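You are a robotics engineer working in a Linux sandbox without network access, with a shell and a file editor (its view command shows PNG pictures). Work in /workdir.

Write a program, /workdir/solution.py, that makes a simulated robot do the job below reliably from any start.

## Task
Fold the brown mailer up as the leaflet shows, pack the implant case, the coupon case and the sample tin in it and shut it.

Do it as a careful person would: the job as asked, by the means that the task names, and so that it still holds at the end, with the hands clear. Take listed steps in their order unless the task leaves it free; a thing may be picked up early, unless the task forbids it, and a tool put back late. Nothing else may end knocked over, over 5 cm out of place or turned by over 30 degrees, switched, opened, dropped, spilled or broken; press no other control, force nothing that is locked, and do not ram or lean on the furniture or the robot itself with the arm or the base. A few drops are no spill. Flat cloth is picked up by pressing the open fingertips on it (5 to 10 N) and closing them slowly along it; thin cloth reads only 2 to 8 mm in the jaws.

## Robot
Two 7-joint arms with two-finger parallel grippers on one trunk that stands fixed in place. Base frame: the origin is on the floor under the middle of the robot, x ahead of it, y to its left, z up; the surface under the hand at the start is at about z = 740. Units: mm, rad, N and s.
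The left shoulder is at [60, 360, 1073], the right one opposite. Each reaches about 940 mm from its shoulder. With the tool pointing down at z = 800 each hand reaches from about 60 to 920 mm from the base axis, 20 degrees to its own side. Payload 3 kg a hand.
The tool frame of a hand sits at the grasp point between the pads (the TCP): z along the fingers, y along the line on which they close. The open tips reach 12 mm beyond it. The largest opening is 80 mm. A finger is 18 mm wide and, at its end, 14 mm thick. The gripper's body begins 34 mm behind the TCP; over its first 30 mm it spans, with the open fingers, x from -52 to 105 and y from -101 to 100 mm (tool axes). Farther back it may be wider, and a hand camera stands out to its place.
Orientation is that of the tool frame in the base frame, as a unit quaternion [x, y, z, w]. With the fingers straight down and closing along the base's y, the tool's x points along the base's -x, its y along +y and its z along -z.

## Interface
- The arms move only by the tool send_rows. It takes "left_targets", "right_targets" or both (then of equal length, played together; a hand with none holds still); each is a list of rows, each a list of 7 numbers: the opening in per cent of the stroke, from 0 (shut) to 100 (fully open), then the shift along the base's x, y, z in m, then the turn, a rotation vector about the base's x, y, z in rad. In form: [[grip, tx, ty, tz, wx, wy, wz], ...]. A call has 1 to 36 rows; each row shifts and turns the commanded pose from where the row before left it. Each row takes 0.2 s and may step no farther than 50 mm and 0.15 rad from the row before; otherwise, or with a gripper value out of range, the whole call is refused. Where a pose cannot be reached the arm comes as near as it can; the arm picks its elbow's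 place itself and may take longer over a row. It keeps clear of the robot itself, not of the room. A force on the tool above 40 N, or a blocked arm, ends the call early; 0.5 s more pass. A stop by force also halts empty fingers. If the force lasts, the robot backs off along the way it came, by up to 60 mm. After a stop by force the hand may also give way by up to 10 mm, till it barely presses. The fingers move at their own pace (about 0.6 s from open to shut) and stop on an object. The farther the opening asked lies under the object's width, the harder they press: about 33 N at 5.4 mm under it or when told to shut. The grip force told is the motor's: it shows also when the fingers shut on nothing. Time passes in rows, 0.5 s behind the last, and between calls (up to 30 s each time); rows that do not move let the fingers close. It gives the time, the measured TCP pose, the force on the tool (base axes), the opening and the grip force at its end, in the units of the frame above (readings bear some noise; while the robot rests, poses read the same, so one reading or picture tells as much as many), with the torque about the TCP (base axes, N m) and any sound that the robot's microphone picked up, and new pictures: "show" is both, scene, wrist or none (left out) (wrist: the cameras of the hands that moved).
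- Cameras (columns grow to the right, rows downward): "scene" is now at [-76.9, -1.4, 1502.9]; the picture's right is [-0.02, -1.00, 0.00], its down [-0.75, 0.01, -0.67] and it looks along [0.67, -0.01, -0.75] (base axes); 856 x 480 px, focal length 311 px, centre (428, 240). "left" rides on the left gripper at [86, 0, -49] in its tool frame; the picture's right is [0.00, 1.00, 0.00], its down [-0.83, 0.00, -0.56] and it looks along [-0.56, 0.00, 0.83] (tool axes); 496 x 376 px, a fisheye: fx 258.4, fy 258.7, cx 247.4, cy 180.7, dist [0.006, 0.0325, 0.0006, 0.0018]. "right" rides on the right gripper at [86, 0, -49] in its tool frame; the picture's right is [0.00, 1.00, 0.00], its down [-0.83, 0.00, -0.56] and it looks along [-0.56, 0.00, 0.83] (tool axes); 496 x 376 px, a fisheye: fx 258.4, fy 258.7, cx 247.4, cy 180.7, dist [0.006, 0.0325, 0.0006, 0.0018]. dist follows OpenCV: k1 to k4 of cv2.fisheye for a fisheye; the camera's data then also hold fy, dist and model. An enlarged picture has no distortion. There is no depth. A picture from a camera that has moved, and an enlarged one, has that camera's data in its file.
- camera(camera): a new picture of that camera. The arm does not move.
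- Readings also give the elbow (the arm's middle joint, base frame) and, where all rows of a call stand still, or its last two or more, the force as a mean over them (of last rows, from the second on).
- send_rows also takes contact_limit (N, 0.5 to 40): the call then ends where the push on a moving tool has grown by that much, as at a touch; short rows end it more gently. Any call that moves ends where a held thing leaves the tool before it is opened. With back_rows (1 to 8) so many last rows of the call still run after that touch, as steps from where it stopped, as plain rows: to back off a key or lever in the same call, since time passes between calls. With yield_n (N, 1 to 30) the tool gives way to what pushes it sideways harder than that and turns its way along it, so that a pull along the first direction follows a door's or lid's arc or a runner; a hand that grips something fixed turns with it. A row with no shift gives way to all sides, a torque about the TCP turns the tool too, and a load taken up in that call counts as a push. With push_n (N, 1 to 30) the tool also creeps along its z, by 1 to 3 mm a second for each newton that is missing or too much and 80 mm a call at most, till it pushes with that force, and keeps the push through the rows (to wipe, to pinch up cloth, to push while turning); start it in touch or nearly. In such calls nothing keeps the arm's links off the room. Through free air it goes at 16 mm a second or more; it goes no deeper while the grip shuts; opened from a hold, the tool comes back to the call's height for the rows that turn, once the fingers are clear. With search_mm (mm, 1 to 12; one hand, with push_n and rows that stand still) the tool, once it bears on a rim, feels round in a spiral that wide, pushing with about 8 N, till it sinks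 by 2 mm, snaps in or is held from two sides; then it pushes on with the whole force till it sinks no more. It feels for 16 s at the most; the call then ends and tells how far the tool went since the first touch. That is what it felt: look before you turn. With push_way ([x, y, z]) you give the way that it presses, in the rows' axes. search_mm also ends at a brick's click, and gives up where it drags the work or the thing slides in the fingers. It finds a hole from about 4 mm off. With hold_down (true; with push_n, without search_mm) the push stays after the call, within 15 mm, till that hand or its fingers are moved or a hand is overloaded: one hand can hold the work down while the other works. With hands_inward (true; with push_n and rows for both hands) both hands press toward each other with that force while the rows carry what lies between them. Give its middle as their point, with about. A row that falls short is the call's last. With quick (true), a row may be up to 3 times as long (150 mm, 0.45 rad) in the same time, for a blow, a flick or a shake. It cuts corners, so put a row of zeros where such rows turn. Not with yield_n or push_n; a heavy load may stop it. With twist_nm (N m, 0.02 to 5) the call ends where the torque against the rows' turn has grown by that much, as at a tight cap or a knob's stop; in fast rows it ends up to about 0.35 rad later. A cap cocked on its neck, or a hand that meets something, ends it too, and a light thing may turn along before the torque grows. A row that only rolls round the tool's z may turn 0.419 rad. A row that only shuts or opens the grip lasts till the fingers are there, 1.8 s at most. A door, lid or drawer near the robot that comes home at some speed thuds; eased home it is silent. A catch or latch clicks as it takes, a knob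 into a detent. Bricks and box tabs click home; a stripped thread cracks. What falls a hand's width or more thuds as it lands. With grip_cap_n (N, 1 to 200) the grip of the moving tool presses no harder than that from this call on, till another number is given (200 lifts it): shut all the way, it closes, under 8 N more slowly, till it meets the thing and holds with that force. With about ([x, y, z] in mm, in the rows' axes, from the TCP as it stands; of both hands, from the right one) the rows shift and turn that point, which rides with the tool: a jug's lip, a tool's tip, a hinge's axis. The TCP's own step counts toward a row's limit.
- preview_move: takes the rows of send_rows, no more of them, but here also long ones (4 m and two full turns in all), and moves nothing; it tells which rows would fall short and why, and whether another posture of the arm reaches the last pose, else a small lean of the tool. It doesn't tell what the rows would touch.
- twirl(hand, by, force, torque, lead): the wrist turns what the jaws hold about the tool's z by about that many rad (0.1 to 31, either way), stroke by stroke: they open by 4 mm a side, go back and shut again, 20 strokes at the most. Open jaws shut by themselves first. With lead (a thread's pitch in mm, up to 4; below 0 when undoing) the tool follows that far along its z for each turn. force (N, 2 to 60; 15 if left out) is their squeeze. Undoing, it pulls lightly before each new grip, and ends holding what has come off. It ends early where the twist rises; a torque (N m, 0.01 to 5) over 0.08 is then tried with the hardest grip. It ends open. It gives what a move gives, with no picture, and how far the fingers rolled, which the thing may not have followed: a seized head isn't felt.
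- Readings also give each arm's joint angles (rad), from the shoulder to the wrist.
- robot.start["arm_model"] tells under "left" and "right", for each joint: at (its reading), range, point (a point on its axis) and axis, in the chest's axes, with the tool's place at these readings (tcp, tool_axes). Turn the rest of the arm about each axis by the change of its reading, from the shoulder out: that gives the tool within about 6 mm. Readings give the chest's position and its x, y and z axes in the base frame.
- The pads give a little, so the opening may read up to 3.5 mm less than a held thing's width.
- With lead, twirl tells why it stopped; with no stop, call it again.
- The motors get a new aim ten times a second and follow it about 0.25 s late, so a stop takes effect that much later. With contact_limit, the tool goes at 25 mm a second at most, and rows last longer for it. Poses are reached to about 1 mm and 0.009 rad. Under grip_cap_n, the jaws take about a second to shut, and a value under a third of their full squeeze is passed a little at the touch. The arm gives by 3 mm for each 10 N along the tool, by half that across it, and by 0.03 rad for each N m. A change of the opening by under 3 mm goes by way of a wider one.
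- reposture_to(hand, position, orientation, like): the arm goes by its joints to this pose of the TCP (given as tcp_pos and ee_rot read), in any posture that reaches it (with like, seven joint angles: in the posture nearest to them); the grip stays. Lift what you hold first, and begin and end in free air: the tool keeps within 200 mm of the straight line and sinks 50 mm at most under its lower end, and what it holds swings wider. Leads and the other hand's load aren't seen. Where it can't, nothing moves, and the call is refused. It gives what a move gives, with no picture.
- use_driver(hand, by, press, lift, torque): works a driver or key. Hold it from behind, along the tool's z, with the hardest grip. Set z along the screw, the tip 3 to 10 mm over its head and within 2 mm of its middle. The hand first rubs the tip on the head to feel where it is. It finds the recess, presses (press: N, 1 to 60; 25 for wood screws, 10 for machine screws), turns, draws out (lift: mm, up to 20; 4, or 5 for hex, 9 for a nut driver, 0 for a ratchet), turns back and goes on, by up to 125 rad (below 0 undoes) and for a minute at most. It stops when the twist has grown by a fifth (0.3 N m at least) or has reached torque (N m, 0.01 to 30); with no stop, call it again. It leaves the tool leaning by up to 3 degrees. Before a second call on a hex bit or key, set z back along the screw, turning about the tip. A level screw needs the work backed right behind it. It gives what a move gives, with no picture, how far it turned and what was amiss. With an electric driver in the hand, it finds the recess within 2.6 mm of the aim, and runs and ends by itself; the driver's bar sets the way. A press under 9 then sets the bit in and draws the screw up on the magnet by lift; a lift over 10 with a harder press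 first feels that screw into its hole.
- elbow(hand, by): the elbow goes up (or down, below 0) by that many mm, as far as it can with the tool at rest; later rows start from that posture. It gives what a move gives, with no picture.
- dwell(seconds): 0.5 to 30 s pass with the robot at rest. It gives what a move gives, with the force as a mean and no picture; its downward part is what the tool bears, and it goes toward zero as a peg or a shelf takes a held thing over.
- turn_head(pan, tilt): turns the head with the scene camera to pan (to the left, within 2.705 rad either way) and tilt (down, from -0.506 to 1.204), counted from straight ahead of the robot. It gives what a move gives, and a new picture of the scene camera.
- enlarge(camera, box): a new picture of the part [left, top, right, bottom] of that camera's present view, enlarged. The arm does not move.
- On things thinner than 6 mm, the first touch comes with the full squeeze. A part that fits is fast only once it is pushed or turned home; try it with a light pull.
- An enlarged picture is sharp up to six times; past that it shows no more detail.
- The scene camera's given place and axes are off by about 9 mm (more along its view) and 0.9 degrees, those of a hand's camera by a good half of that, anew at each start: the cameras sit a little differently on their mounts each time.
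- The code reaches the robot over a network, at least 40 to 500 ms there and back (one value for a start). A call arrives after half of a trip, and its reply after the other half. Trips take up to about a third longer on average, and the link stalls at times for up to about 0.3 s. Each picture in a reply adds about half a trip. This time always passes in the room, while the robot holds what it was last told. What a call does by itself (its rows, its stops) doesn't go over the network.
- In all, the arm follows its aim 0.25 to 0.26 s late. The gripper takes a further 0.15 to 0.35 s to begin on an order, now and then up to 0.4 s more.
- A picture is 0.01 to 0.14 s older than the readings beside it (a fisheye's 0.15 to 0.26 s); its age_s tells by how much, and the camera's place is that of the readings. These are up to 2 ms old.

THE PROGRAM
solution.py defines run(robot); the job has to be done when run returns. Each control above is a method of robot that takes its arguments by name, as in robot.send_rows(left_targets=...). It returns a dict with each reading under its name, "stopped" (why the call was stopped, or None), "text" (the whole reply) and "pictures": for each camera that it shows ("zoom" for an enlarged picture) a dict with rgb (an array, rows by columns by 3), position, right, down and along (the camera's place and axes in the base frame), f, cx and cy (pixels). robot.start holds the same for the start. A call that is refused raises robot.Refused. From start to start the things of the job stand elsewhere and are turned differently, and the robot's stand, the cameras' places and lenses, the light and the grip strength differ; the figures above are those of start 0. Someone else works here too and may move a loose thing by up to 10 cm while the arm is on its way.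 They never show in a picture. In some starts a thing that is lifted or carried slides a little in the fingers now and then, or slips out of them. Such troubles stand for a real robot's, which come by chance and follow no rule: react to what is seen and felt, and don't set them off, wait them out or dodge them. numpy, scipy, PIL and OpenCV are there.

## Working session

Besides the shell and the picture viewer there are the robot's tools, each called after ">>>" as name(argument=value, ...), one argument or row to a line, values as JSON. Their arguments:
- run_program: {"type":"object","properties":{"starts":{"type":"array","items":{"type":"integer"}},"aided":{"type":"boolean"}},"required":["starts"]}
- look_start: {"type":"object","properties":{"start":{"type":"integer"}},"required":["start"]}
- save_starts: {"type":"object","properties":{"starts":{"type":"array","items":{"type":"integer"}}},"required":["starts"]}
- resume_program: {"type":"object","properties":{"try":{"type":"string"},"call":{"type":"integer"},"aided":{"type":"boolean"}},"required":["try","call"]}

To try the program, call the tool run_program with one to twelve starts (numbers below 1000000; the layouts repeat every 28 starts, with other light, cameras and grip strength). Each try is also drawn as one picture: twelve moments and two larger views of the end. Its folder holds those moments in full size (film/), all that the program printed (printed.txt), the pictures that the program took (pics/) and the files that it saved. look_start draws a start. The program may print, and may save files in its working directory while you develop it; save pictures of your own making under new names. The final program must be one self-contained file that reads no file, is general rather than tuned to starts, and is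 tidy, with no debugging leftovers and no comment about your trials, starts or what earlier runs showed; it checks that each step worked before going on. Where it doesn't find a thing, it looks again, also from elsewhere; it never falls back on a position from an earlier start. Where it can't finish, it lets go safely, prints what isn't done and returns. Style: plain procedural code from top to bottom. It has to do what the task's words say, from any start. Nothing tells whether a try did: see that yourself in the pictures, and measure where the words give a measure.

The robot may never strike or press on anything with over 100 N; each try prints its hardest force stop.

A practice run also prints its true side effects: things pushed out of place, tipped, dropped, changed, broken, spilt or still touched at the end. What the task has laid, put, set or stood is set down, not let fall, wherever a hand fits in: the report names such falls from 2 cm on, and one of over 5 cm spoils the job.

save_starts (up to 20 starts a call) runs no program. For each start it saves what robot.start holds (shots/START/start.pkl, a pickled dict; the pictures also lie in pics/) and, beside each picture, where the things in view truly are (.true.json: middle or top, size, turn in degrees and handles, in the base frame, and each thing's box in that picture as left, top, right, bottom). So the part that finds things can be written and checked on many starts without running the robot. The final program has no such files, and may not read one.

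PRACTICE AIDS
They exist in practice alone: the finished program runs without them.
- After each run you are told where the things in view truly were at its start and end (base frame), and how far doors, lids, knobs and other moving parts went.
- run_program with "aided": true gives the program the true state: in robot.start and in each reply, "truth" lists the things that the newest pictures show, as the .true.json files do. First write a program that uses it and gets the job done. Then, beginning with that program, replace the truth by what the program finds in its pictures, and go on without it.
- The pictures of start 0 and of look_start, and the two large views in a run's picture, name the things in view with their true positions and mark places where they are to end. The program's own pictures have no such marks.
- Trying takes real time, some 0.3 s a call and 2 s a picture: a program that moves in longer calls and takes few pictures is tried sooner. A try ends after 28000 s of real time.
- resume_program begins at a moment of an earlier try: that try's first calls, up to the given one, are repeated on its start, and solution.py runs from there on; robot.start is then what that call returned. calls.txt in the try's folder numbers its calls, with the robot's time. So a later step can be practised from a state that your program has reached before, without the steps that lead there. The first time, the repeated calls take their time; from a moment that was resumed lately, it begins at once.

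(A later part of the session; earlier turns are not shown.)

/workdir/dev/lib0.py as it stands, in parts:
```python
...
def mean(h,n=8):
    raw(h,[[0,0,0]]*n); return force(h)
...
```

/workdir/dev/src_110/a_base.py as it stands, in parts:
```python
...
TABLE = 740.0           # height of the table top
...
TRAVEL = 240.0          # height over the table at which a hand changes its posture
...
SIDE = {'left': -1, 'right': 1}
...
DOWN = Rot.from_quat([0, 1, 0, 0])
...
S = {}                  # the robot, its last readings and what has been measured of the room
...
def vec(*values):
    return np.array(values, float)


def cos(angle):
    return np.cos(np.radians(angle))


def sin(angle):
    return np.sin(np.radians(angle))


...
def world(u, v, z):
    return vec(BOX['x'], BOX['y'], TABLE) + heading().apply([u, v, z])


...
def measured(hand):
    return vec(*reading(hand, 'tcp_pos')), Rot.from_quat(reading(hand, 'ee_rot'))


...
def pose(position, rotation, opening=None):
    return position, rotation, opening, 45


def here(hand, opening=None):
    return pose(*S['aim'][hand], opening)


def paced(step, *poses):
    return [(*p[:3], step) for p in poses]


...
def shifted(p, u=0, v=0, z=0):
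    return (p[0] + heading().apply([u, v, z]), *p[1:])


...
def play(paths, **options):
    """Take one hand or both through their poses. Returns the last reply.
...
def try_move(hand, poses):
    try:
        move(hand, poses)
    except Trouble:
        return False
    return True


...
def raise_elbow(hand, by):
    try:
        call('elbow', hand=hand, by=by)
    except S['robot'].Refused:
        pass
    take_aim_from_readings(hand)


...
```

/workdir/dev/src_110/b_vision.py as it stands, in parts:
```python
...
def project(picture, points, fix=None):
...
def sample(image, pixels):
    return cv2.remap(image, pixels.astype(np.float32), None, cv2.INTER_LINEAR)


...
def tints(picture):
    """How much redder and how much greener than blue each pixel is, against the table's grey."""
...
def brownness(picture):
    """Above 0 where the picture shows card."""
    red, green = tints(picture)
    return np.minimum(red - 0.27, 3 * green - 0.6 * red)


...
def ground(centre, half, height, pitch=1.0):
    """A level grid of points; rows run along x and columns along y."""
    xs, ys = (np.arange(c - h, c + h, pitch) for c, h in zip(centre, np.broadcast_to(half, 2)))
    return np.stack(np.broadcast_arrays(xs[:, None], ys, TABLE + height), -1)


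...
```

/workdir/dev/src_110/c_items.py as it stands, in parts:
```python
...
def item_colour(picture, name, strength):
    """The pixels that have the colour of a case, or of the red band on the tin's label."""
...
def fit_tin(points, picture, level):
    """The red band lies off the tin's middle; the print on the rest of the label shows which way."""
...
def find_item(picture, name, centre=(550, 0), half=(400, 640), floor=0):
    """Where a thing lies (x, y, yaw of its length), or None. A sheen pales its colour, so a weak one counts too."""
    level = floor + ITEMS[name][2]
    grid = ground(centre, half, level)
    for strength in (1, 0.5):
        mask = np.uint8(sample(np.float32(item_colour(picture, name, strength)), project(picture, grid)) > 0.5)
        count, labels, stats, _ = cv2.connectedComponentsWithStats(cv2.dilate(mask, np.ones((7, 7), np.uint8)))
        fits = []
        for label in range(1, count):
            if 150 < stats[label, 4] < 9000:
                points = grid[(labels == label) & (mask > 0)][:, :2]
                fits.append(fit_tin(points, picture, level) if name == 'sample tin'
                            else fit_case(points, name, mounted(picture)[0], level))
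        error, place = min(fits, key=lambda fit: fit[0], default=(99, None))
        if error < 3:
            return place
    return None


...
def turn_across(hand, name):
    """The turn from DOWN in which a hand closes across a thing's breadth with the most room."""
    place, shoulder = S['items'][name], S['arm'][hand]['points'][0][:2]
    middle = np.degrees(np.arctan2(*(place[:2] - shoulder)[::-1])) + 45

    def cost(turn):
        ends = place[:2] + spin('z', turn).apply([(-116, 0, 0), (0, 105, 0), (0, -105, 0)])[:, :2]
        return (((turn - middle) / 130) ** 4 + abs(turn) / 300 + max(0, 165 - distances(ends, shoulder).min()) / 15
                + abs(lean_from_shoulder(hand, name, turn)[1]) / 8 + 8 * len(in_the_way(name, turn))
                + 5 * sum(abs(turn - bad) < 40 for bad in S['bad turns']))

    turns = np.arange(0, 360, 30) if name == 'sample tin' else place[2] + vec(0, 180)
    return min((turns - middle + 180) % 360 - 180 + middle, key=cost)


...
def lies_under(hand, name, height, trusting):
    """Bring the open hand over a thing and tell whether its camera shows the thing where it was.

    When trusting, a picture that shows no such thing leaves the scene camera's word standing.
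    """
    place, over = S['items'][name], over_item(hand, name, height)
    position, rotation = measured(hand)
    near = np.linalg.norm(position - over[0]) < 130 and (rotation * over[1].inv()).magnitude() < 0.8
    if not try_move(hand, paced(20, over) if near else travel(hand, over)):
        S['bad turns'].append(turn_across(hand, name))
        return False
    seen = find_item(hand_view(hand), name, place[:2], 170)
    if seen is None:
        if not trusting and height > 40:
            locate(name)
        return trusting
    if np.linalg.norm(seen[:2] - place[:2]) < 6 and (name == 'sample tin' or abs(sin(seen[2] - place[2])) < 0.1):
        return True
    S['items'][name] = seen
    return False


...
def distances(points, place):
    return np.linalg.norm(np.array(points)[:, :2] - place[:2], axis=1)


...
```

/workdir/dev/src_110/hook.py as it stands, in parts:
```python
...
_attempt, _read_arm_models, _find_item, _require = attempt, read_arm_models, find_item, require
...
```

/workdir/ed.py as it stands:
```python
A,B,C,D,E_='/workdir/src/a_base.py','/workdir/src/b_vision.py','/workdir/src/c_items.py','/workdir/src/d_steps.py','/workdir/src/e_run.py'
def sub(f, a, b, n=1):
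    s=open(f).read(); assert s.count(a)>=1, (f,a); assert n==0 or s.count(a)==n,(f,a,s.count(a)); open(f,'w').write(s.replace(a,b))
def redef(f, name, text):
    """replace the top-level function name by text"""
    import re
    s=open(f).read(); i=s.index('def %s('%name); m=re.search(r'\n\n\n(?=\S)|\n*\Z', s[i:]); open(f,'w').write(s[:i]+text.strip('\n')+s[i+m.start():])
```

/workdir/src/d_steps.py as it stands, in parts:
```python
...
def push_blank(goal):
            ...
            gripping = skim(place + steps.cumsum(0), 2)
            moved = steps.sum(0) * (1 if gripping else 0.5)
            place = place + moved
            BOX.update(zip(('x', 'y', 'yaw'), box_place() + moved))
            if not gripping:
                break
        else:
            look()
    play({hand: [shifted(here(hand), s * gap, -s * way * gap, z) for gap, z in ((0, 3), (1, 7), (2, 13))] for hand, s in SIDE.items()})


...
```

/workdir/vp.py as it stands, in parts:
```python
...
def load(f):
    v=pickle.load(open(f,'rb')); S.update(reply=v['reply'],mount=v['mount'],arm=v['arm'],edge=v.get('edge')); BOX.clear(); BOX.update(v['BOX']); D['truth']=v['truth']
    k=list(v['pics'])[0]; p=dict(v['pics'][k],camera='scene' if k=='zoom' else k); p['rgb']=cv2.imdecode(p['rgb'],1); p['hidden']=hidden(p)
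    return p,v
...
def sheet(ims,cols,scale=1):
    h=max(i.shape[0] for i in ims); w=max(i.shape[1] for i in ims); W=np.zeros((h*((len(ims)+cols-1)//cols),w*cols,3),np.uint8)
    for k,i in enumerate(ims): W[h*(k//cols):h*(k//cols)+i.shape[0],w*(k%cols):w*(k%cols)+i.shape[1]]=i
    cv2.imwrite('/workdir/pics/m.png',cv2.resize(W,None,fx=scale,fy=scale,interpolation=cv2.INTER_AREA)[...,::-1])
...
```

View /workdir/pics/m.png

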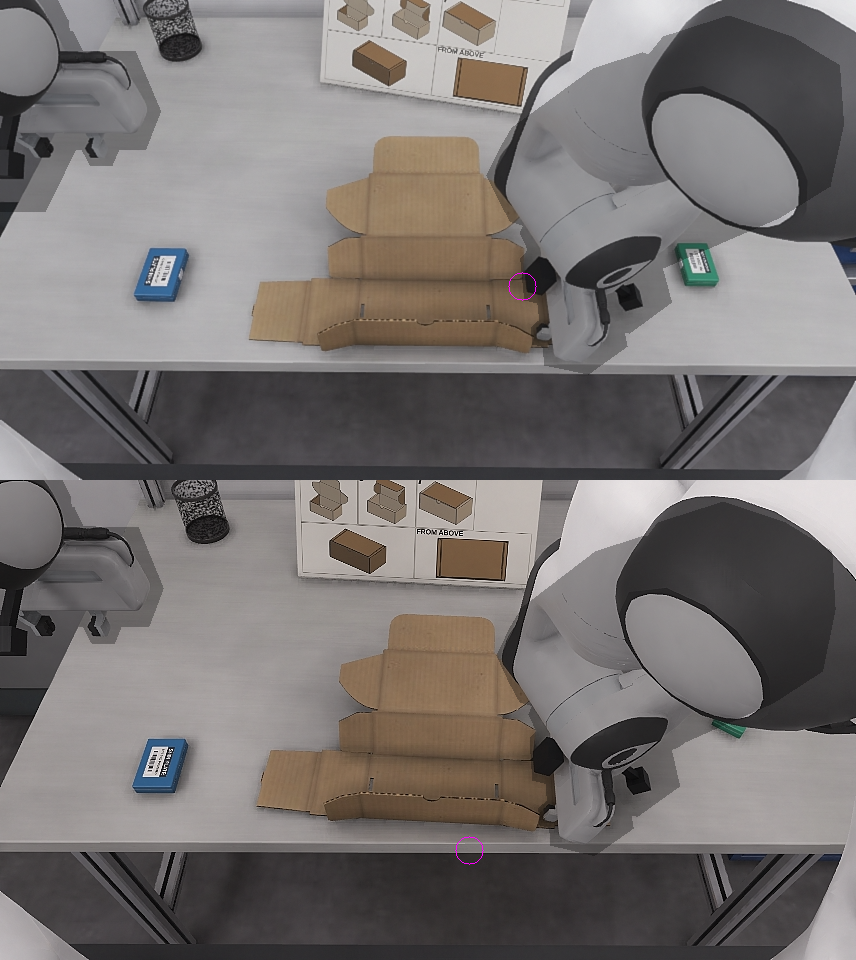

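```bash
cd /workdir; cat > /tmp/v.py <<'EOF'
exec(open('/workdir/vp.py').read())
import collections
rows=[]
for f in sorted(glob.glob('runs/1[01][019]_*/view_*.pkl')):
    if f.startswith('runs/101'): continue
    v=pickle.load(open(f,'rb'))
    if v['who'] not in ('survey','lies_under','shows_inside'): continue
    t=[t for t in v['truth'] if t['name']=='sample tin']
    p,v=load(f)
    for floor in ((3,21) if v['who']=='shows_inside' else (0,)):
        level=floor+18
        if v['who']=='survey': grid=ground((550,0),(400,640),level)
        elif v['who']=='shows_inside': grid=ground(world(0,0,0)[:2],130,level)
        else: grid=ground(measured(p['camera'])[0][:2],170,level)
        px=project(p,grid); red,green=tints(p); br=np.float32(brownness(p)>0)
        light=p['rgb'].astype(np.float32).mean(2)
        for strength in (1,0.5):
            mask=np.uint8(sample(np.float32(item_colour(p,'sample tin',strength)),px)>0.5)
            count,labels,stats,_=cv2.connectedComponentsWithStats(cv2.dilate(mask,np.ones((7,7),np.uint8)))
            got=False
            for label in range(1,count):
                if 150<stats[label,4]<9000:
                    sel=(labels==label)&(mask>0); pts=grid[sel][:,:2]; e,pl=fit_tin(pts,p,level)
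                    if e<3:
                        ok=bool(t) and np.linalg.norm(pl[:2]-t[0]['centre'][:2])<12
                        disc=project(p,ground(pl[:2],15,level))
                        rows.append((v['who'],strength,ok,e,sample(red-green,px)[sel].mean(),sample(br,disc).mean(),sel.sum(),f)); got=got or ok
            if got: break
pickle.dump(rows,open('/tmp/rows.pkl','wb'))
G=collections.defaultdict(list)
for r in rows: G[r[:3]].append(r[3:7])
for k in sorted(G):
    a=np.array(G[k]); print(k,len(a),*('%s %s'%(n,np.percentile(a[:,i],[0,5,50,95,100]).round(2).tolist()) for i,n in enumerate(('err','rg','brown','n'))))
EOF
time python3 - < /tmp/v.py
```

```text
('lies_under', 0.5, np.False_) 10 err [0.89, 0.9, 1.71, 2.21, 2.24] rg [0.05, 0.05, 0.06, 0.06, 0.07] brown [0.0, 0.0, 0.0, 0.0, 0.0] n [20.0, 25.85, 42.0, 63.7, 70.0]
('lies_under', 0.5, np.True_) 2 err [0.93, 1.03, 1.95, 2.87, 2.97] rg [0.23, 0.23, 0.26, 0.3, 0.3] brown [0.0, 0.0, 0.0, 0.0, 0.0] n [155.0, 157.9, 184.0, 210.1, 213.0]
('lies_under', 1, np.False_) 1 err [1.64, 1.64, 1.64, 1.64, 1.64] rg [0.19, 0.19, 0.19, 0.19, 0.19] brown [0.0, 0.0, 0.0, 0.0, 0.0] n [278.0, 278.0, 278.0, 278.0, 278.0]
('lies_under', 1, np.True_) 168 err [0.47, 0.71, 1.03, 2.23, 2.9] rg [0.19, 0.2, 0.37, 0.43, 0.46] brown [0.0, 0.0, 0.0, 0.0, 0.0] n [208.0, 275.0, 290.5, 323.95, 341.0]
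('shows_inside', 1, np.True_) 57 err [0.33, 0.74, 1.1, 2.29, 2.35] rg [0.31, 0.31, 0.35, 0.38, 0.4] brown [0.0, 0.0, 0.0, 0.0, 0.0] n [271.0, 278.8, 307.0, 356.2, 360.0]
('survey', 0.5, np.False_) 5 err [0.81, 0.91, 1.89, 2.66, 2.73] rg [0.05, 0.05, 0.06, 0.07, 0.07] brown [0.0, 0.05, 0.48, 0.69, 0.7] n [20.0, 23.2, 38.0, 72.6, 78.0]
('survey', 1, np.True_) 485 err [0.33, 0.72, 1.04, 1.52, 1.72] rg [0.19, 0.2, 0.25, 0.28, 0.3] brown [0.0, 0.0, 0.0, 0.0, 0.0] n [187.0, 196.0, 261.0, 303.0, 312.0]
real	1m12.594s
user	1m11.394s
sys	0m3.851s
```

```bash
cd /workdir; cat > /tmp/v.py <<'EOF'
exec(open('/workdir/vp.py').read())
rows=pickle.load(open('/tmp/rows.pkl','rb'))
ims=[]
for r in rows:
    if r[0]=='lies_under' and (r[1]==1 and not r[2] or r[1]==0.5 and r[2]):
        p,v=load(r[-1]); print(r, [t for t in v['truth'] if t['name']=='sample tin'][0]['centre'], _find_item(p,'sample tin',measured(p['camera'])[0][:2],170)); ims.append(p['rgb'])
sheet(ims,3)
EOF
python3 - < /tmp/v.py
```

```text
('lies_under', 0.5, np.True_, np.float64(2.972704178542976), np.float32(0.30147177), np.float32(0.0), np.int64(213), 'runs/109_start57/view_362.pkl') [481.0, -284.0, 749.0] [ 477.4 -283.4   20. ]
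('lies_under', 1, np.False_, np.float64(1.6382813880477343), np.float32(0.18563162), np.float32(0.0), np.int64(278), 'runs/111_start89/view_363.pkl') [549.0, -329.0, 749.0] [ 562.  -330.7   45. ]
('lies_under', 0.5, np.True_, np.float64(0.9310192435178136), np.float32(0.22636783), np.float32(0.0), np.int64(155), 'runs/111_start91/view_366.pkl') [536.0, -346.0, 749.0] [ 544.7 -343.6   18.4]
```

View /workdir/pics/m.png

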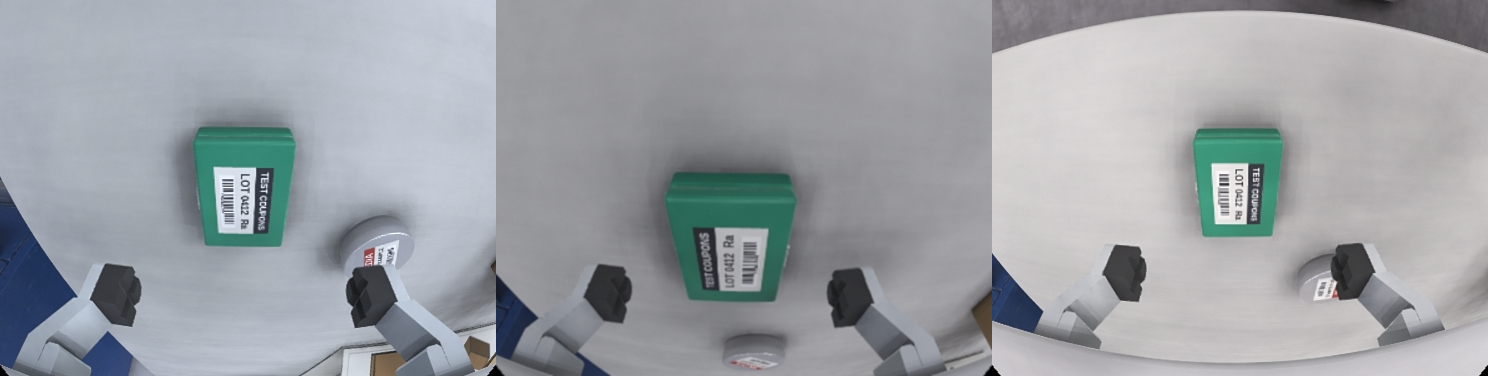

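```bash
cd /workdir; cat > /tmp/e1.py <<'EOF'
exec(open('/workdir/ed.py').read())
sub(C, """        count, labels, stats, _ = cv2.connectedComponentsWithStats(cv2.dilate(mask, np.ones((7, 7), np.uint8)))
        fits = []
        for label in range(1, count):
            if 150 < stats[label, 4] < 9000:
                points = grid[(labels == label) & (mask > 0)][:, :2]
""", """        labels = cv2.connectedComponents(cv2.dilate(mask, np.ones((7, 7), np.uint8)))[1] * mask
        fits = []
        for label, area in enumerate(np.bincount(labels.ravel())):
            if label and 110 < area < 8000:
                points = grid[labels == label][:, :2]
""")
sub(C, """    \"\"\"The turn from DOWN in which a hand closes across a thing's breadth with the most room.\"\"\"
""", """    \"\"\"The turn from DOWN in which a hand closes across a thing's breadth with the most room and the least turning.\"\"\"
""")
sub(C, """np.degrees(np.arctan2(*(place[:2] - shoulder)[::-1])) + 45
""", """np.degrees(np.arctan2(*(place[:2] - shoulder)[::-1])) + 45
    now = (S['aim'][hand][1] * DOWN.inv()).as_euler('ZYX', degrees=True)[0]
""")
sub(C, """        return (((turn - middle) / 130) ** 4 + abs(turn) / 300 + max(0, 165 - distances(ends, shoulder).min()) / 15
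""", """        return (((turn - middle) / 130) ** 4 + abs(turn) / 300 + 0.3 * (cos(turn - now) < 0.98)
                + max(0, 165 - distances(ends, shoulder).min()) / 15
""")
sub(C, """    if np.linalg.norm(seen[:2] - place[:2]) < 6 and (name == 'sample tin' or abs(sin(seen[2] - place[2])) < 0.1):
""", """    if np.linalg.norm(seen[:2] - place[:2]) < 5 + height / 6 and (name == 'sample tin' or abs(sin(seen[2] - place[2])) < 0.1):
""")
EOF
python3 - < /tmp/e1.py; sed -n '/^def turn_across/,/^def hand_for/p' src/c_items.py; for r in 111_start88 111_start93; do ./sm $r | grep -B1 -A2 -e '!!' -e REFUSED | cut -c1-230; done
```

```text
def turn_across(hand, name):
    """The turn from DOWN in which a hand closes across a thing's breadth with the most room and the least turning."""
    place, shoulder = S['items'][name], S['arm'][hand]['points'][0][:2]
    middle = np.degrees(np.arctan2(*(place[:2] - shoulder)[::-1])) + 45
    now = (S['aim'][hand][1] * DOWN.inv()).as_euler('ZYX', degrees=True)[0]

    def cost(turn):
        ends = place[:2] + spin('z', turn).apply([(-116, 0, 0), (0, 105, 0), (0, -105, 0)])[:, :2]
        return (((turn - middle) / 130) ** 4 + abs(turn) / 300 + 0.3 * (cos(turn - now) < 0.98)
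                + max(0, 165 - distances(ends, shoulder).min()) / 15
                + abs(lean_from_shoulder(hand, name, turn)[1]) / 8 + 8 * len(in_the_way(name, turn))
                + 5 * sum(abs(turn - bad) < 40 for bad in S['bad turns']))

    turns = np.arange(0, 360, 30) if name == 'sample tin' else place[2] + vec(0, 180)
    return min((turns - middle + 180) % 360 - 180 + middle, key=cost)


def hand_for(name):
#87 let_go:466  > ["right hand out of reach, approached as far as the arm can: row 3 (row 3: the arm would meet the robot's body; short by 8.0 mm and 0.0 rad)"]
 !! a pose was out of reach
#88 rise:403  > ["right hand out of reach, approached as far as the arm can: row 2 (row 2: the arm would meet the robot's body; short by 27.0 mm and 0.0 rad)"]
 !! a pose was out of reach
#89 raise_elbow:409 elbow  > ['right hand out of reach, approached as far as the arm can: row 1']
#90 rise:403  > ["right hand out of reach, approached as far as the arm can: row 2 (row 2: the arm would meet the robot's body; short by 22.0 mm and 0.0 rad)"]
 !! a pose was out of reach
#91 raise_elbow:409 elbow  > ['right hand out of reach, approached as far as the arm can: row 1']
#92 rise:403  > ["right hand out of reach, approached as far as the arm can: row 1 (row 1: the arm would meet the robot's body; short by 8.0 mm and 0.0 rad)"]
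 !! a pose was out of reach
#93 raise_elbow:409 elbow  > ['right hand out of reach, approached as far as the arm can: row 1']
#94 rise:403  > ["right hand out of reach, approached as far as the arm can: row 1 (row 1: the arm would meet the robot's body; short by 26.0 mm and 0.0 rad)"]
 !! a pose was out of reach
#95 raise_elbow:409 elbow  > ['right hand out of reach, approached as far as the arm can: row 1']
 share 0.86/419 at 321 -11 -90 err u-2.0 v0.4 yaw-0.1 
--
== step 16 seat the left wall call 327 
#336 reposture_to REFUSED it found no way there; nothing moved
 share 0.78/350 at 496 3 -88 err u-0.7 v-0.6 yaw-0.3 eFL=89/90 eBL=89/90 oL=90/90 tL=94/94 iL=85/85 eFR=89/82 oR=90/90 tR=81/81 iR=99/99
== step 17 seat the right wall call 338 
#69 rise:403  > ["left hand out of reach, approached as far as the arm can: row 2 (row 2: the arm would meet the robot's body; short by 28.0 mm and 0.0 rad)"]
 !! a pose was out of reach
#70 raise_elbow:409 elbow  > ['left hand out of reach, approached as far as the arm can: row 1']
#71 rise:403  > ["left hand out of reach, approached as far as the arm can: row 2 (row 2: the arm would meet the robot's body; short by 29.0 mm and 0.0 rad)"]
 !! a pose was out of reach
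#72 raise_elbow:409 elbow  > ['left hand out of reach, approached as far as the arm can: row 1']
#73 rise:403  > ["left hand out of reach, approached as far as the arm can: row 1 (row 1: the arm would meet the robot's body; short by 25.0 mm and 0.0 rad)"]
 !! a pose was out of reach
#74 raise_elbow:409 elbow  > ['left hand out of reach, approached as far as the arm can: row 1']
#75 rise:403  > ["left hand out of reach, approached as far as the arm can: row 1 (row 1: the arm would meet the robot's body; short by 26.0 mm and 0.0 rad)"]
 !! a pose was out of reach
#76 raise_elbow:409 elbow  > ['left hand out of reach, approached as far as the arm can: row 1']
 share 0.85/417 at 321 -9 -90 err u-0.2 v0.2 yaw-0.2 
```

```bash
cd /workdir; grep -A14 '^#85 ' runs/111_start88/log.txt | cut -c1-175; grep -A10 '^#85 ' runs/111_start88/joints.txt; grep -A10 '^#67 ' runs/111_start93/log.txt | cut -c1-175;  grep -A10 '^#67 ' runs/111_start93/joints.txt
```

```text
#85 t=147 rise:403  |l [-149.6   69.9  229.3] F[ 0.   0.1 -0.3] w0.0 |r [145.9 -81.5  13.8] F[0.5 0.5 0.5] w0.0
#86 t=150 rest:474 repost |l [-410.6  110.   248. ] F[ 0.4 -0.8  0.1] w0.0 |r [145.7 -81.6  13.8] F[-0.2  0.4 -0.1] w0.0
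#87 t=151 let_go:466  |l [-410.2  110.4  247.8] F[-0.9  0.3  1. ] w0.0 |r [145.7 -81.5  15.9] F[-0.2 -0.3 -0.3] w0.0 > ["right hand out of reach, approached as far as the arm 
  !! a pose was out of reach
#88 t=152 rise:403  |l [-410.2  110.4  247.8] F[-0.2  1.4  0.2] w0.0 |r [145.7 -81.5  15.9] F[ 0.3 -0.3  0.4] w0.0 > ["right hand out of reach, approached as far as the arm ca
  !! a pose was out of reach
#89 t=153 raise_elbow:409 elbow |l [-410.2  110.4  247.8] F[ 0.5 -0.3  0.9] w0.0 |r [145.5 -81.6  15.8] F[-0.4  0.6 -0.7] w0.0 > ['right hand out of reach, approached as far a
#90 t=154 rise:403  |l [-410.3  110.3  247.9] F[-0.3 -0.4 -0.1] w0.0 |r [145.7 -81.6  21. ] F[-0.2 -0.1 -0.1] w0.0 > ["right hand out of reach, approached as far as the arm ca
  !! a pose was out of reach
#91 t=155 raise_elbow:409 elbow |l [-410.2  110.4  247.9] F[-0.  -0.4 -0.4] w0.0 |r [145.6 -81.6  21. ] F[0.1 0.1 0.2] w0.0 > ['right hand out of reach, approached as far as t
#92 t=156 rise:403  |l [-410.   110.3  247.7] F[0.  0.4 0.6] w0.0 |r [157.3 -71.1  26.5] F[0.6 0.4 0. ] w0.0 > ["right hand out of reach, approached as far as the arm can: row
  !! a pose was out of reach
#93 t=157 raise_elbow:409 elbow |l [-410.3  110.3  247.8] F[ 0.4 -0.3  0.5] w0.0 |r [156.9 -71.   26.6] F[-0.5 -0.3  0.3] w0.0 > ['right hand out of reach, approached as far a
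#94 t=158 rise:403  |l [-410.3  110.3  247.8] F[-0.7 -0.7 -0.7] w0.0 |r [156.9 -71.1  26.6] F[ 0.9  0.3 -0.2] w0.0 > ["right hand out of reach, approached as far as the arm ca
  !! a pose was out of reach
#85 rise room 247 L [78, -26, -46, 152, -24, 49, -40] R [151, -27, -127, 164, -93, 21, 26]
#86 rest room 436 L [31, -32, -38, 155, -24, 53, 12] R [151, -27, -127, 164, -93, 21, 26]
#87 let_go room 435 L [31, -32, -38, 155, -24, 53, 12] R [152, -25, -128, 165, -92, 19, 25]
#88 rise room 435 L [31, -32, -38, 155, -24, 53, 12] R [152, -25, -128, 165, -92, 19, 25]
#89 raise_elbow room 435 L [31, -32, -38, 155, -24, 53, 12] R [159, -22, -134, 164, -90, 16, 25]
#90 rise room 434 L [31, -32, -38, 155, -24, 53, 12] R [158, -20, -132, 166, -87, 15, 23]
#91 raise_elbow room 434 L [31, -32, -38, 155, -24, 53, 12] R [158, -20, -132, 166, -87, 15, 23]
#92 rise room 442 L [31, -32, -38, 155, -24, 53, 12] R [163, -15, -139, 167, -81, 10, 15]
#93 raise_elbow room 442 L [31, -32, -38, 155, -24, 53, 12] R [163, -15, -139, 167, -81, 10, 16]
#94 rise room 442 L [31, -32, -38, 155, -24, 53, 12] R [163, -15, -139, 167, -81, 10, 16]
#95 raise_elbow room 442 L [31, -32, -38, 155, -24, 53, 12] R [163, -15, -139, 167, -81, 10, 16]
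#67 t=136 push_blank:1132  |l [-148.6  -81.1   13.9] F[ 0.1 -0.4  0.1] w0.0 |r [147.6  68.5  13.3] F[0.1 0.  0.3] w0.1
#68 t=138 let_go:466  |l [-148.5  -81.8   26.9] F[ 0.1 -0.4  0.6] w0.0 |r [147.6  68.3  13.7] F[-0.1  0.1 -0.1] w0.1
#69 t=139 rise:403  |l [-148.5  -81.7   27. ] F[ 0.5 -0.2 -0.9] w0.0 |r [147.6  68.4  13.7] F[-1.5 -0.  -0.5] w0.1 > ["left hand out of reach, approached as far as the arm can
  !! a pose was out of reach
#70 t=140 raise_elbow:409 elbow |l [-148.5  -81.7   27. ] F[-0.1 -1.  -0.5] w0.0 |r [147.6  68.4  13.7] F[ 0.6 -0.2  0.7] w0.1 > ['left hand out of reach, approached as far as
#71 t=142 rise:403  |l [-148.5  -81.7   27. ] F[-0.2  0.3  0.5] w0.0 |r [147.6  68.4  13.7] F[0.4 0.  0. ] w0.1 > ["left hand out of reach, approached as far as the arm can: r
  !! a pose was out of reach
#72 t=142 raise_elbow:409 elbow |l [-148.5  -81.7   27. ] F[ 0.1 -0.4 -0.4] w0.0 |r [147.6  68.4  13.7] F[ 0.4 -0.4 -0.3] w0.1 > ['left hand out of reach, approached as far as
#73 t=143 rise:403  |l [-148.5  -81.7   27. ] F[ 0.8  0.4 -0.3] w0.0 |r [147.6  68.4  13.7] F[0.3 0.7 0.3] w0.1 > ["left hand out of reach, approached as far as the arm can: r
  !! a pose was out of reach
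#74 t=144 raise_elbow:409 elbow |l [-148.5  -81.7   27. ] F[ 0.4 -0.2  0. ] w0.0 |r [147.6  68.4  13.7] F[0.  0.  0.1] w0.1 > ['left hand out of reach, approached as far as th
#67 push_blank room 219 L [144, -36, -119, 163, -93, 31, 26] R [-23, 28, 41, 150, -66, 20, -12]
#68 let_go room 219 L [159, -19, -129, 165, -80, 15, 21] R [-23, 28, 42, 150, -66, 20, -12]
#69 rise room 219 L [159, -19, -129, 165, -80, 15, 21] R [-23, 28, 42, 150, -66, 20, -12]
#70 raise_elbow room 219 L [159, -19, -129, 165, -80, 15, 21] R [-23, 28, 42, 150, -66, 20, -12]
#71 rise room 219 L [159, -19, -129, 165, -80, 15, 21] R [-23, 28, 42, 150, -66, 20, -12]
#72 raise_elbow room 219 L [159, -19, -129, 165, -80, 15, 21] R [-23, 28, 42, 150, -66, 20, -12]
#73 rise room 219 L [159, -19, -129, 165, -80, 15, 21] R [-23, 28, 42, 150, -66, 20, -12]
#74 raise_elbow room 219 L [159, -19, -129, 165, -80, 15, 21] R [-23, 28, 42, 150, -66, 20, -12]
#75 rise room 219 L [159, -19, -129, 165, -80, 15, 21] R [-23, 28, 42, 150, -66, 20, -12]
#76 raise_elbow room 219 L [159, -19, -129, 165, -80, 15, 21] R [-23, 28, 42, 150, -66, 20, -12]
#77 rest room 435 L [31, -32, -38, 155, -24, 53, 12] R [-23, 28, 42, 150, -66, 20, -12]
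```

```bash
cd /workdir; cat > solution.py <<'EOF'
import numpy as np
def run(robot):
    s=robot.start
    hand=min(('left','right'),key=lambda h:s[h+'_tcp_pos'][0]); sg=1 if hand=='left' else -1
    print(hand,s[hand+'_tcp_pos'],np.degrees(s[hand+'_joint angles']).round())
    for dx,dy,dz in ((60,0,0),(100,0,0),(100,0,20),(140,0,20),(100,-50,10),(100,50,10),(60,60,0),(0,-60,0)):
        rows=[[0,dx/5000,sg*dy/5000,dz/5000,0,0,0]]*5+[[0,0,0,0.03,0,0,0]]*7
        r=robot.preview_move(**{hand+'_targets':rows})
        print(dx,dy,dz,r['text'][:260].replace('\n',' | '))
EOF
grep -n 'push_blank' runs/111_start88/log.txt | tail -2 | cut -c1-100; sed -n '66,69p' runs/111_start93/calls.txt | cut -c1-150; sed -n '82,85p' runs/111_start88/calls.txt | cut -c1-150
```

```text
111:#81 t=142 push_blank:1124  |l [-146.9   66.7    1.3] F[-1.   0.7 -0.6] w0.0 |r [140.3 -89.2   0.
114:#83 t=143 push_blank:1132  |l [-149.7   69.2   13.3] F[-0.3  0.9 -0.7] w0.0 |r [145.8 -81.4  13.
66 134.8 s enlarge
67 136.3 s send_rows
68 138.3 s send_rows
69 139.4 s send_rows
82 141.7 s enlarge
83 143.4 s send_rows
84 144.7 s send_rows
85 147.1 s send_rows
```

>>> resume_program(
  try="111_start93",
  call=67,
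  aided=true,
)

```text
start 93: the program ran to its end; ended at 135 s after 8 calls; force stops 0; side effects: none; picture: runs/112_start93/film.png
truly, at the start (base frame, mm): brown mailer middle [425.0, 162.0, 741.0], turned -115.0 degrees; implant case middle [338.0, 436.0, 749.0], turned 158.0 degrees; brown mailer inside top [429.0, 160.0, 743.0], turned -115.0 degrees; coupon case middle [438.0, -238.0, 748.0], turned 98.0 degrees; sample tin middle [481.0, -112.0, 749.0], turned -26.0 degrees; brown mailer left wall top middle [495.0, 312.0, 741.0], turned to -0.0 degrees (shut 90.0, open 0.0); brown mailer left inner wall middle [511.0, 346.0, 741.0], turned to -0.0 degrees (shut 90.0, open 0.0); brown mailer left outer wall middle [479.0, 278.0, 741.0], turned to -0.0 degrees (shut 90.0, open 0.0); brown mailer left back ear middle [549.0, 228.0, 741.0], turned to 0.0 degrees (shut 90.0, open 0.0); brown mailer left front ear middle [396.0, 300.0, 741.0], turned to -0.0 degrees (shut 90.0, open 0.0); brown mailer left lid wing middle [624.0, 188.0, 741.0], turned to 0.0 degrees (shut 90.0, open 0.0); brown mailer back wall middle [503.0, 126.0, 741.0], turned to -0.0 degrees (shut 90.0, open 0.0); brown mailer front wall middle [347.0, 198.0, 741.0], turned to 0.0 degrees (shut 90.0, open 0.0); brown mailer lid middle [579.0, 90.0, 741.0], turned to -0.0 degrees (shut 90.0, open 0.0); brown mailer right lid wing middle [533.0, -7.0, 741.0], turned to 0.0 degrees (shut 90.0, open 0.0); brown mailer tuck flap middle [653.0, 56.0, 741.0], turned to -0.0 degrees (shut 90.0, open 0.0)
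truly, at the end (base frame, mm): brown mailer middle [322.0, -10.0, 742.0], turned -90.0 degrees; implant case middle [338.0, 436.0, 749.0], turned 158.0 degrees; brown mailer inside top [326.0, -10.0, 743.0], turned -90.0 degrees; coupon case middle [431.0, -360.0, 748.0], turned 0.0 degrees; sample tin middle [569.0, -315.0, 749.0], turned -26.0 degrees; brown mailer left front ear middle [237.0, 103.0, 742.0], turned to 1.2 degrees (shut 90.0, open 0.0); brown mailer right back ear middle [407.0, -122.0, 742.0], turned to 0.4 degrees (shut 90.0, open 0.0); brown mailer right wall top middle [322.0, -175.0, 742.0], turned to -0.1 degrees (shut 90.0, open 0.0); brown mailer right outer wall middle [322.0, -138.0, 742.0], turned to 0.0 degrees (shut 90.0, open 0.0); brown mailer left wall top middle [322.0, 156.0, 742.0], turned to 0.1 degrees (shut 90.0, open 0.0); brown mailer left outer wall middle [322.0, 118.0, 742.0], turned to 0.3 degrees (shut 90.0, open 0.0); brown mailer right inner wall middle [322.0, -212.0, 742.0], turned to -0.1 degrees (shut 90.0, open 0.0); brown mailer left inner wall middle [322.0, 193.0, 742.0], turned to 0.0 degrees (shut 90.0, open 0.0); brown mailer right lid wing middle [492.0, -117.0, 742.0], turned to 0.0 degrees (shut 90.0, open 0.0); brown mailer front wall middle [236.0, -10.0, 741.0], turned to -0.2 degrees (shut 90.0, open 0.0); brown mailer back wall middle [408.0, -9.0, 742.0], turned to 0.0 degrees (shut 90.0, open 0.0)
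truly, parts that move: brown mailer left wall top turns from 90 (shut) to 0 (open) degrees: -0 at the start, -0 to 0.1 on the way, 0.1 at the end; brown mailer left inner wall turns from 90 (shut) to 0 (open) degrees: -0 at the start, -0 to -0 on the way, 0 at the end; brown mailer left outer wall turns from 90 (shut) to 0 (open) degrees: -0 at the start, -0 to 0.3 on the way, 0.3 at the end; brown mailer left back ear turns from 90 (shut) to 0 (open) degrees: 0 at the start, 0 to 0 on the way, 0 at the end; brown mailer left front ear turns from 90 (shut) to 0 (open) degrees: -0 at the start, -0 to 1.2 on the way, 1.2 at the end; brown mailer left lid wing turns from 90 (shut) to 0 (open) degrees: 0 at the start, 0 to 0 on the way, 0 at the end; brown mailer back wall turns from 90 (shut) to 0 (open) degrees: -0 at the start, -0 to -0 on the way, 0 at the end; brown mailer front wall turns from 90 (shut) to 0 (open) degrees: 0 at the start, -0.2 to 0 on the way, -0.2 at the end
left [239.7, 138.7, 766.0] [ 144.  -36. -119.  163.  -93.   32.   26.]
60 0 0 every row is in reach
100 0 0 every row is in reach
100 0 20 every row is in reach
140 0 20 every row is in reach
100 -50 10 every row is in reach
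100 50 10 every row is in reach
60 60 0 left hand would fall short: row 6, 7, 8, 9, 10, 11, 12 (row 6: the arm would meet the robot's body; short by 20.0 mm and 0.0 rad; another posture of the arm reaches the last pose)
0 -60 0 every row is in reach
```

```bash
cd /workdir; cat > /tmp/e1.py <<'EOF'
exec(open('/workdir/ed.py').read())
sub(D, """    play({hand: [shifted(here(hand), s * gap, -s * way * gap, z) for gap, z in ((0, 3), (1, 7), (2, 13))] for hand, s in SIDE.items()})
""", """    play({hand: [shifted(here(hand), s * gap, -s * way * gap, z) for gap, z in ((0, 3), (1, 7), (2, 12))]
          for hand, s in SIDE.items()})
    cramped = 'left' if way < 0 else 'right'
    try_move(cramped, paced(20, shifted(here(cramped), v=90, z=18)))
""")
EOF
python3 - < /tmp/e1.py; grep -n "way \* (66.5" src/d_steps.py; grep -h -B3 -A3 'rise:.*out of reach' runs/109_*/log.txt runs/110_*/log.txt runs/111_*/log.txt | grep -B1 'rise:.*out of reach' | grep -v -e 'rise:' -e raise_elbow -e '^--' -e '!!' | cut -c1-130
```

```text
42:    point = vec(*place[:2], TABLE + TIP + height) + turn.apply([s * (146.4 + gap), -s * way * (66.5 + gap), 0])
#66 t=141 let_go:465  |l [-414.5   37.8  247.6] F[-0.5 -0.1  0.2] w0.0 |r [144.  -68.1  25.7] F[-0.1 -0.3  0.7] w0.1
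#114 t=222 let_go:465  |l [-105.4  -94.1   13.5] F[ 0.1 -0.2  1.3] w0.0 |r [179.7  70.    0.2] F[ 1.4  0.2 -0.4] w0.1
#83 t=142 let_go:465  |l [-407.9  109.6  247.6] F[-0.6  0.   0.4] w0.1 |r [148.9 -73.3  27.1] F[-1.  -0.5 -0.4] w0.0
#68 t=126 let_go:465  |l [-409.   113.3  247.8] F[-0.4  0.2 -1.1] w0.1 |r [148.7 -81.8  26.9] F[-0.1 -0.6 -0.2] w0.0
#67 t=126 let_go:465  |l [-150.4  -78.    26.5] F[-0.4 -0.2  1.4] w0.0 |r [147.5  68.6  13.9] F[ 0.1  0.4 -0.3] w0.2
#81 t=153 let_go:466  |l [-148.8  -71.3   27.6] F[ 0.1  0.6 -0.2] w0.0 |r [152.3  68.4  13.3] F[ 0.2 -0.2  0.9] w0.0
#86 t=157 let_go:466  |l [-401.7   60.   248.1] F[-0.5  0.3 -0.2] w0.2 |r [147.8 -81.9  27.3] F[-0.4 -0.4 -0.4] w0.0
#67 t=126 let_go:466  |l [-150.6  -77.7   26.4] F[-0.   0.8 -0.7] w0.0 |r [147.   68.7  13.9] F[-0.9 -0.  -0.8] w0.1
#83 t=168 let_go:466  |l [-148.8  -82.    27.3] F[-0.9 -0.8 -0.2] w0.0 |r [147.8  68.2  14.3] F[-0.1 -0.4 -0.1] w0.0
#136 t=244 let_go:466  |l [-408.2  107.   247.6] F[ 0.9 -0.2  0.1] w0.2 |r [152.8 -71.9  27.1] F[ 0.5  0.  -0.3] w0.1
#67 t=149 let_go:466  |l [-403.3   56.4  247.4] F[ 0.9 -0.6 -0.4] w0.1 |r [150.1 -73.6  27.2] F[-0.5  0.6  0.3] w0.0
#123 t=207 let_go:466  |l [-402.8   62.8  247.6] F[1.1 0.3 0.6] w0.0 |r [148.9 -80.5  27. ] F[0.  0.5 0.5] w0.2
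#68 t=138 let_go:466  |l [-148.5  -81.8   26.9] F[ 0.1 -0.4  0.6] w0.0 |r [147.6  68.3  13.7] F[-0.1  0.1 -0.1] w0.1
```

```bash
cd /workdir; cat > /tmp/e1.py <<'EOF'
exec(open('/workdir/ed.py').read())
redef(A,'rise','''
def rise(hand):
    """Go up to the height for travelling. A cramped arm raises its elbow, and then slants ahead."""
    for slant in (0, 0, 60, 80):
        (x, y, z), rotation = S['aim'][hand]
        if z > TABLE + TRAVEL - 15:
            return
        heights = min(z + slant / 4, TABLE + TRAVEL), TABLE + TRAVEL
        if not try_move(hand, paced(30, *(pose(vec(x + slant, y, height), rotation) for height in heights))):
            raise_elbow(hand, 100)
''')
EOF
python3 - < /tmp/e1.py; ./mk hook
```

```text
(no output)
```

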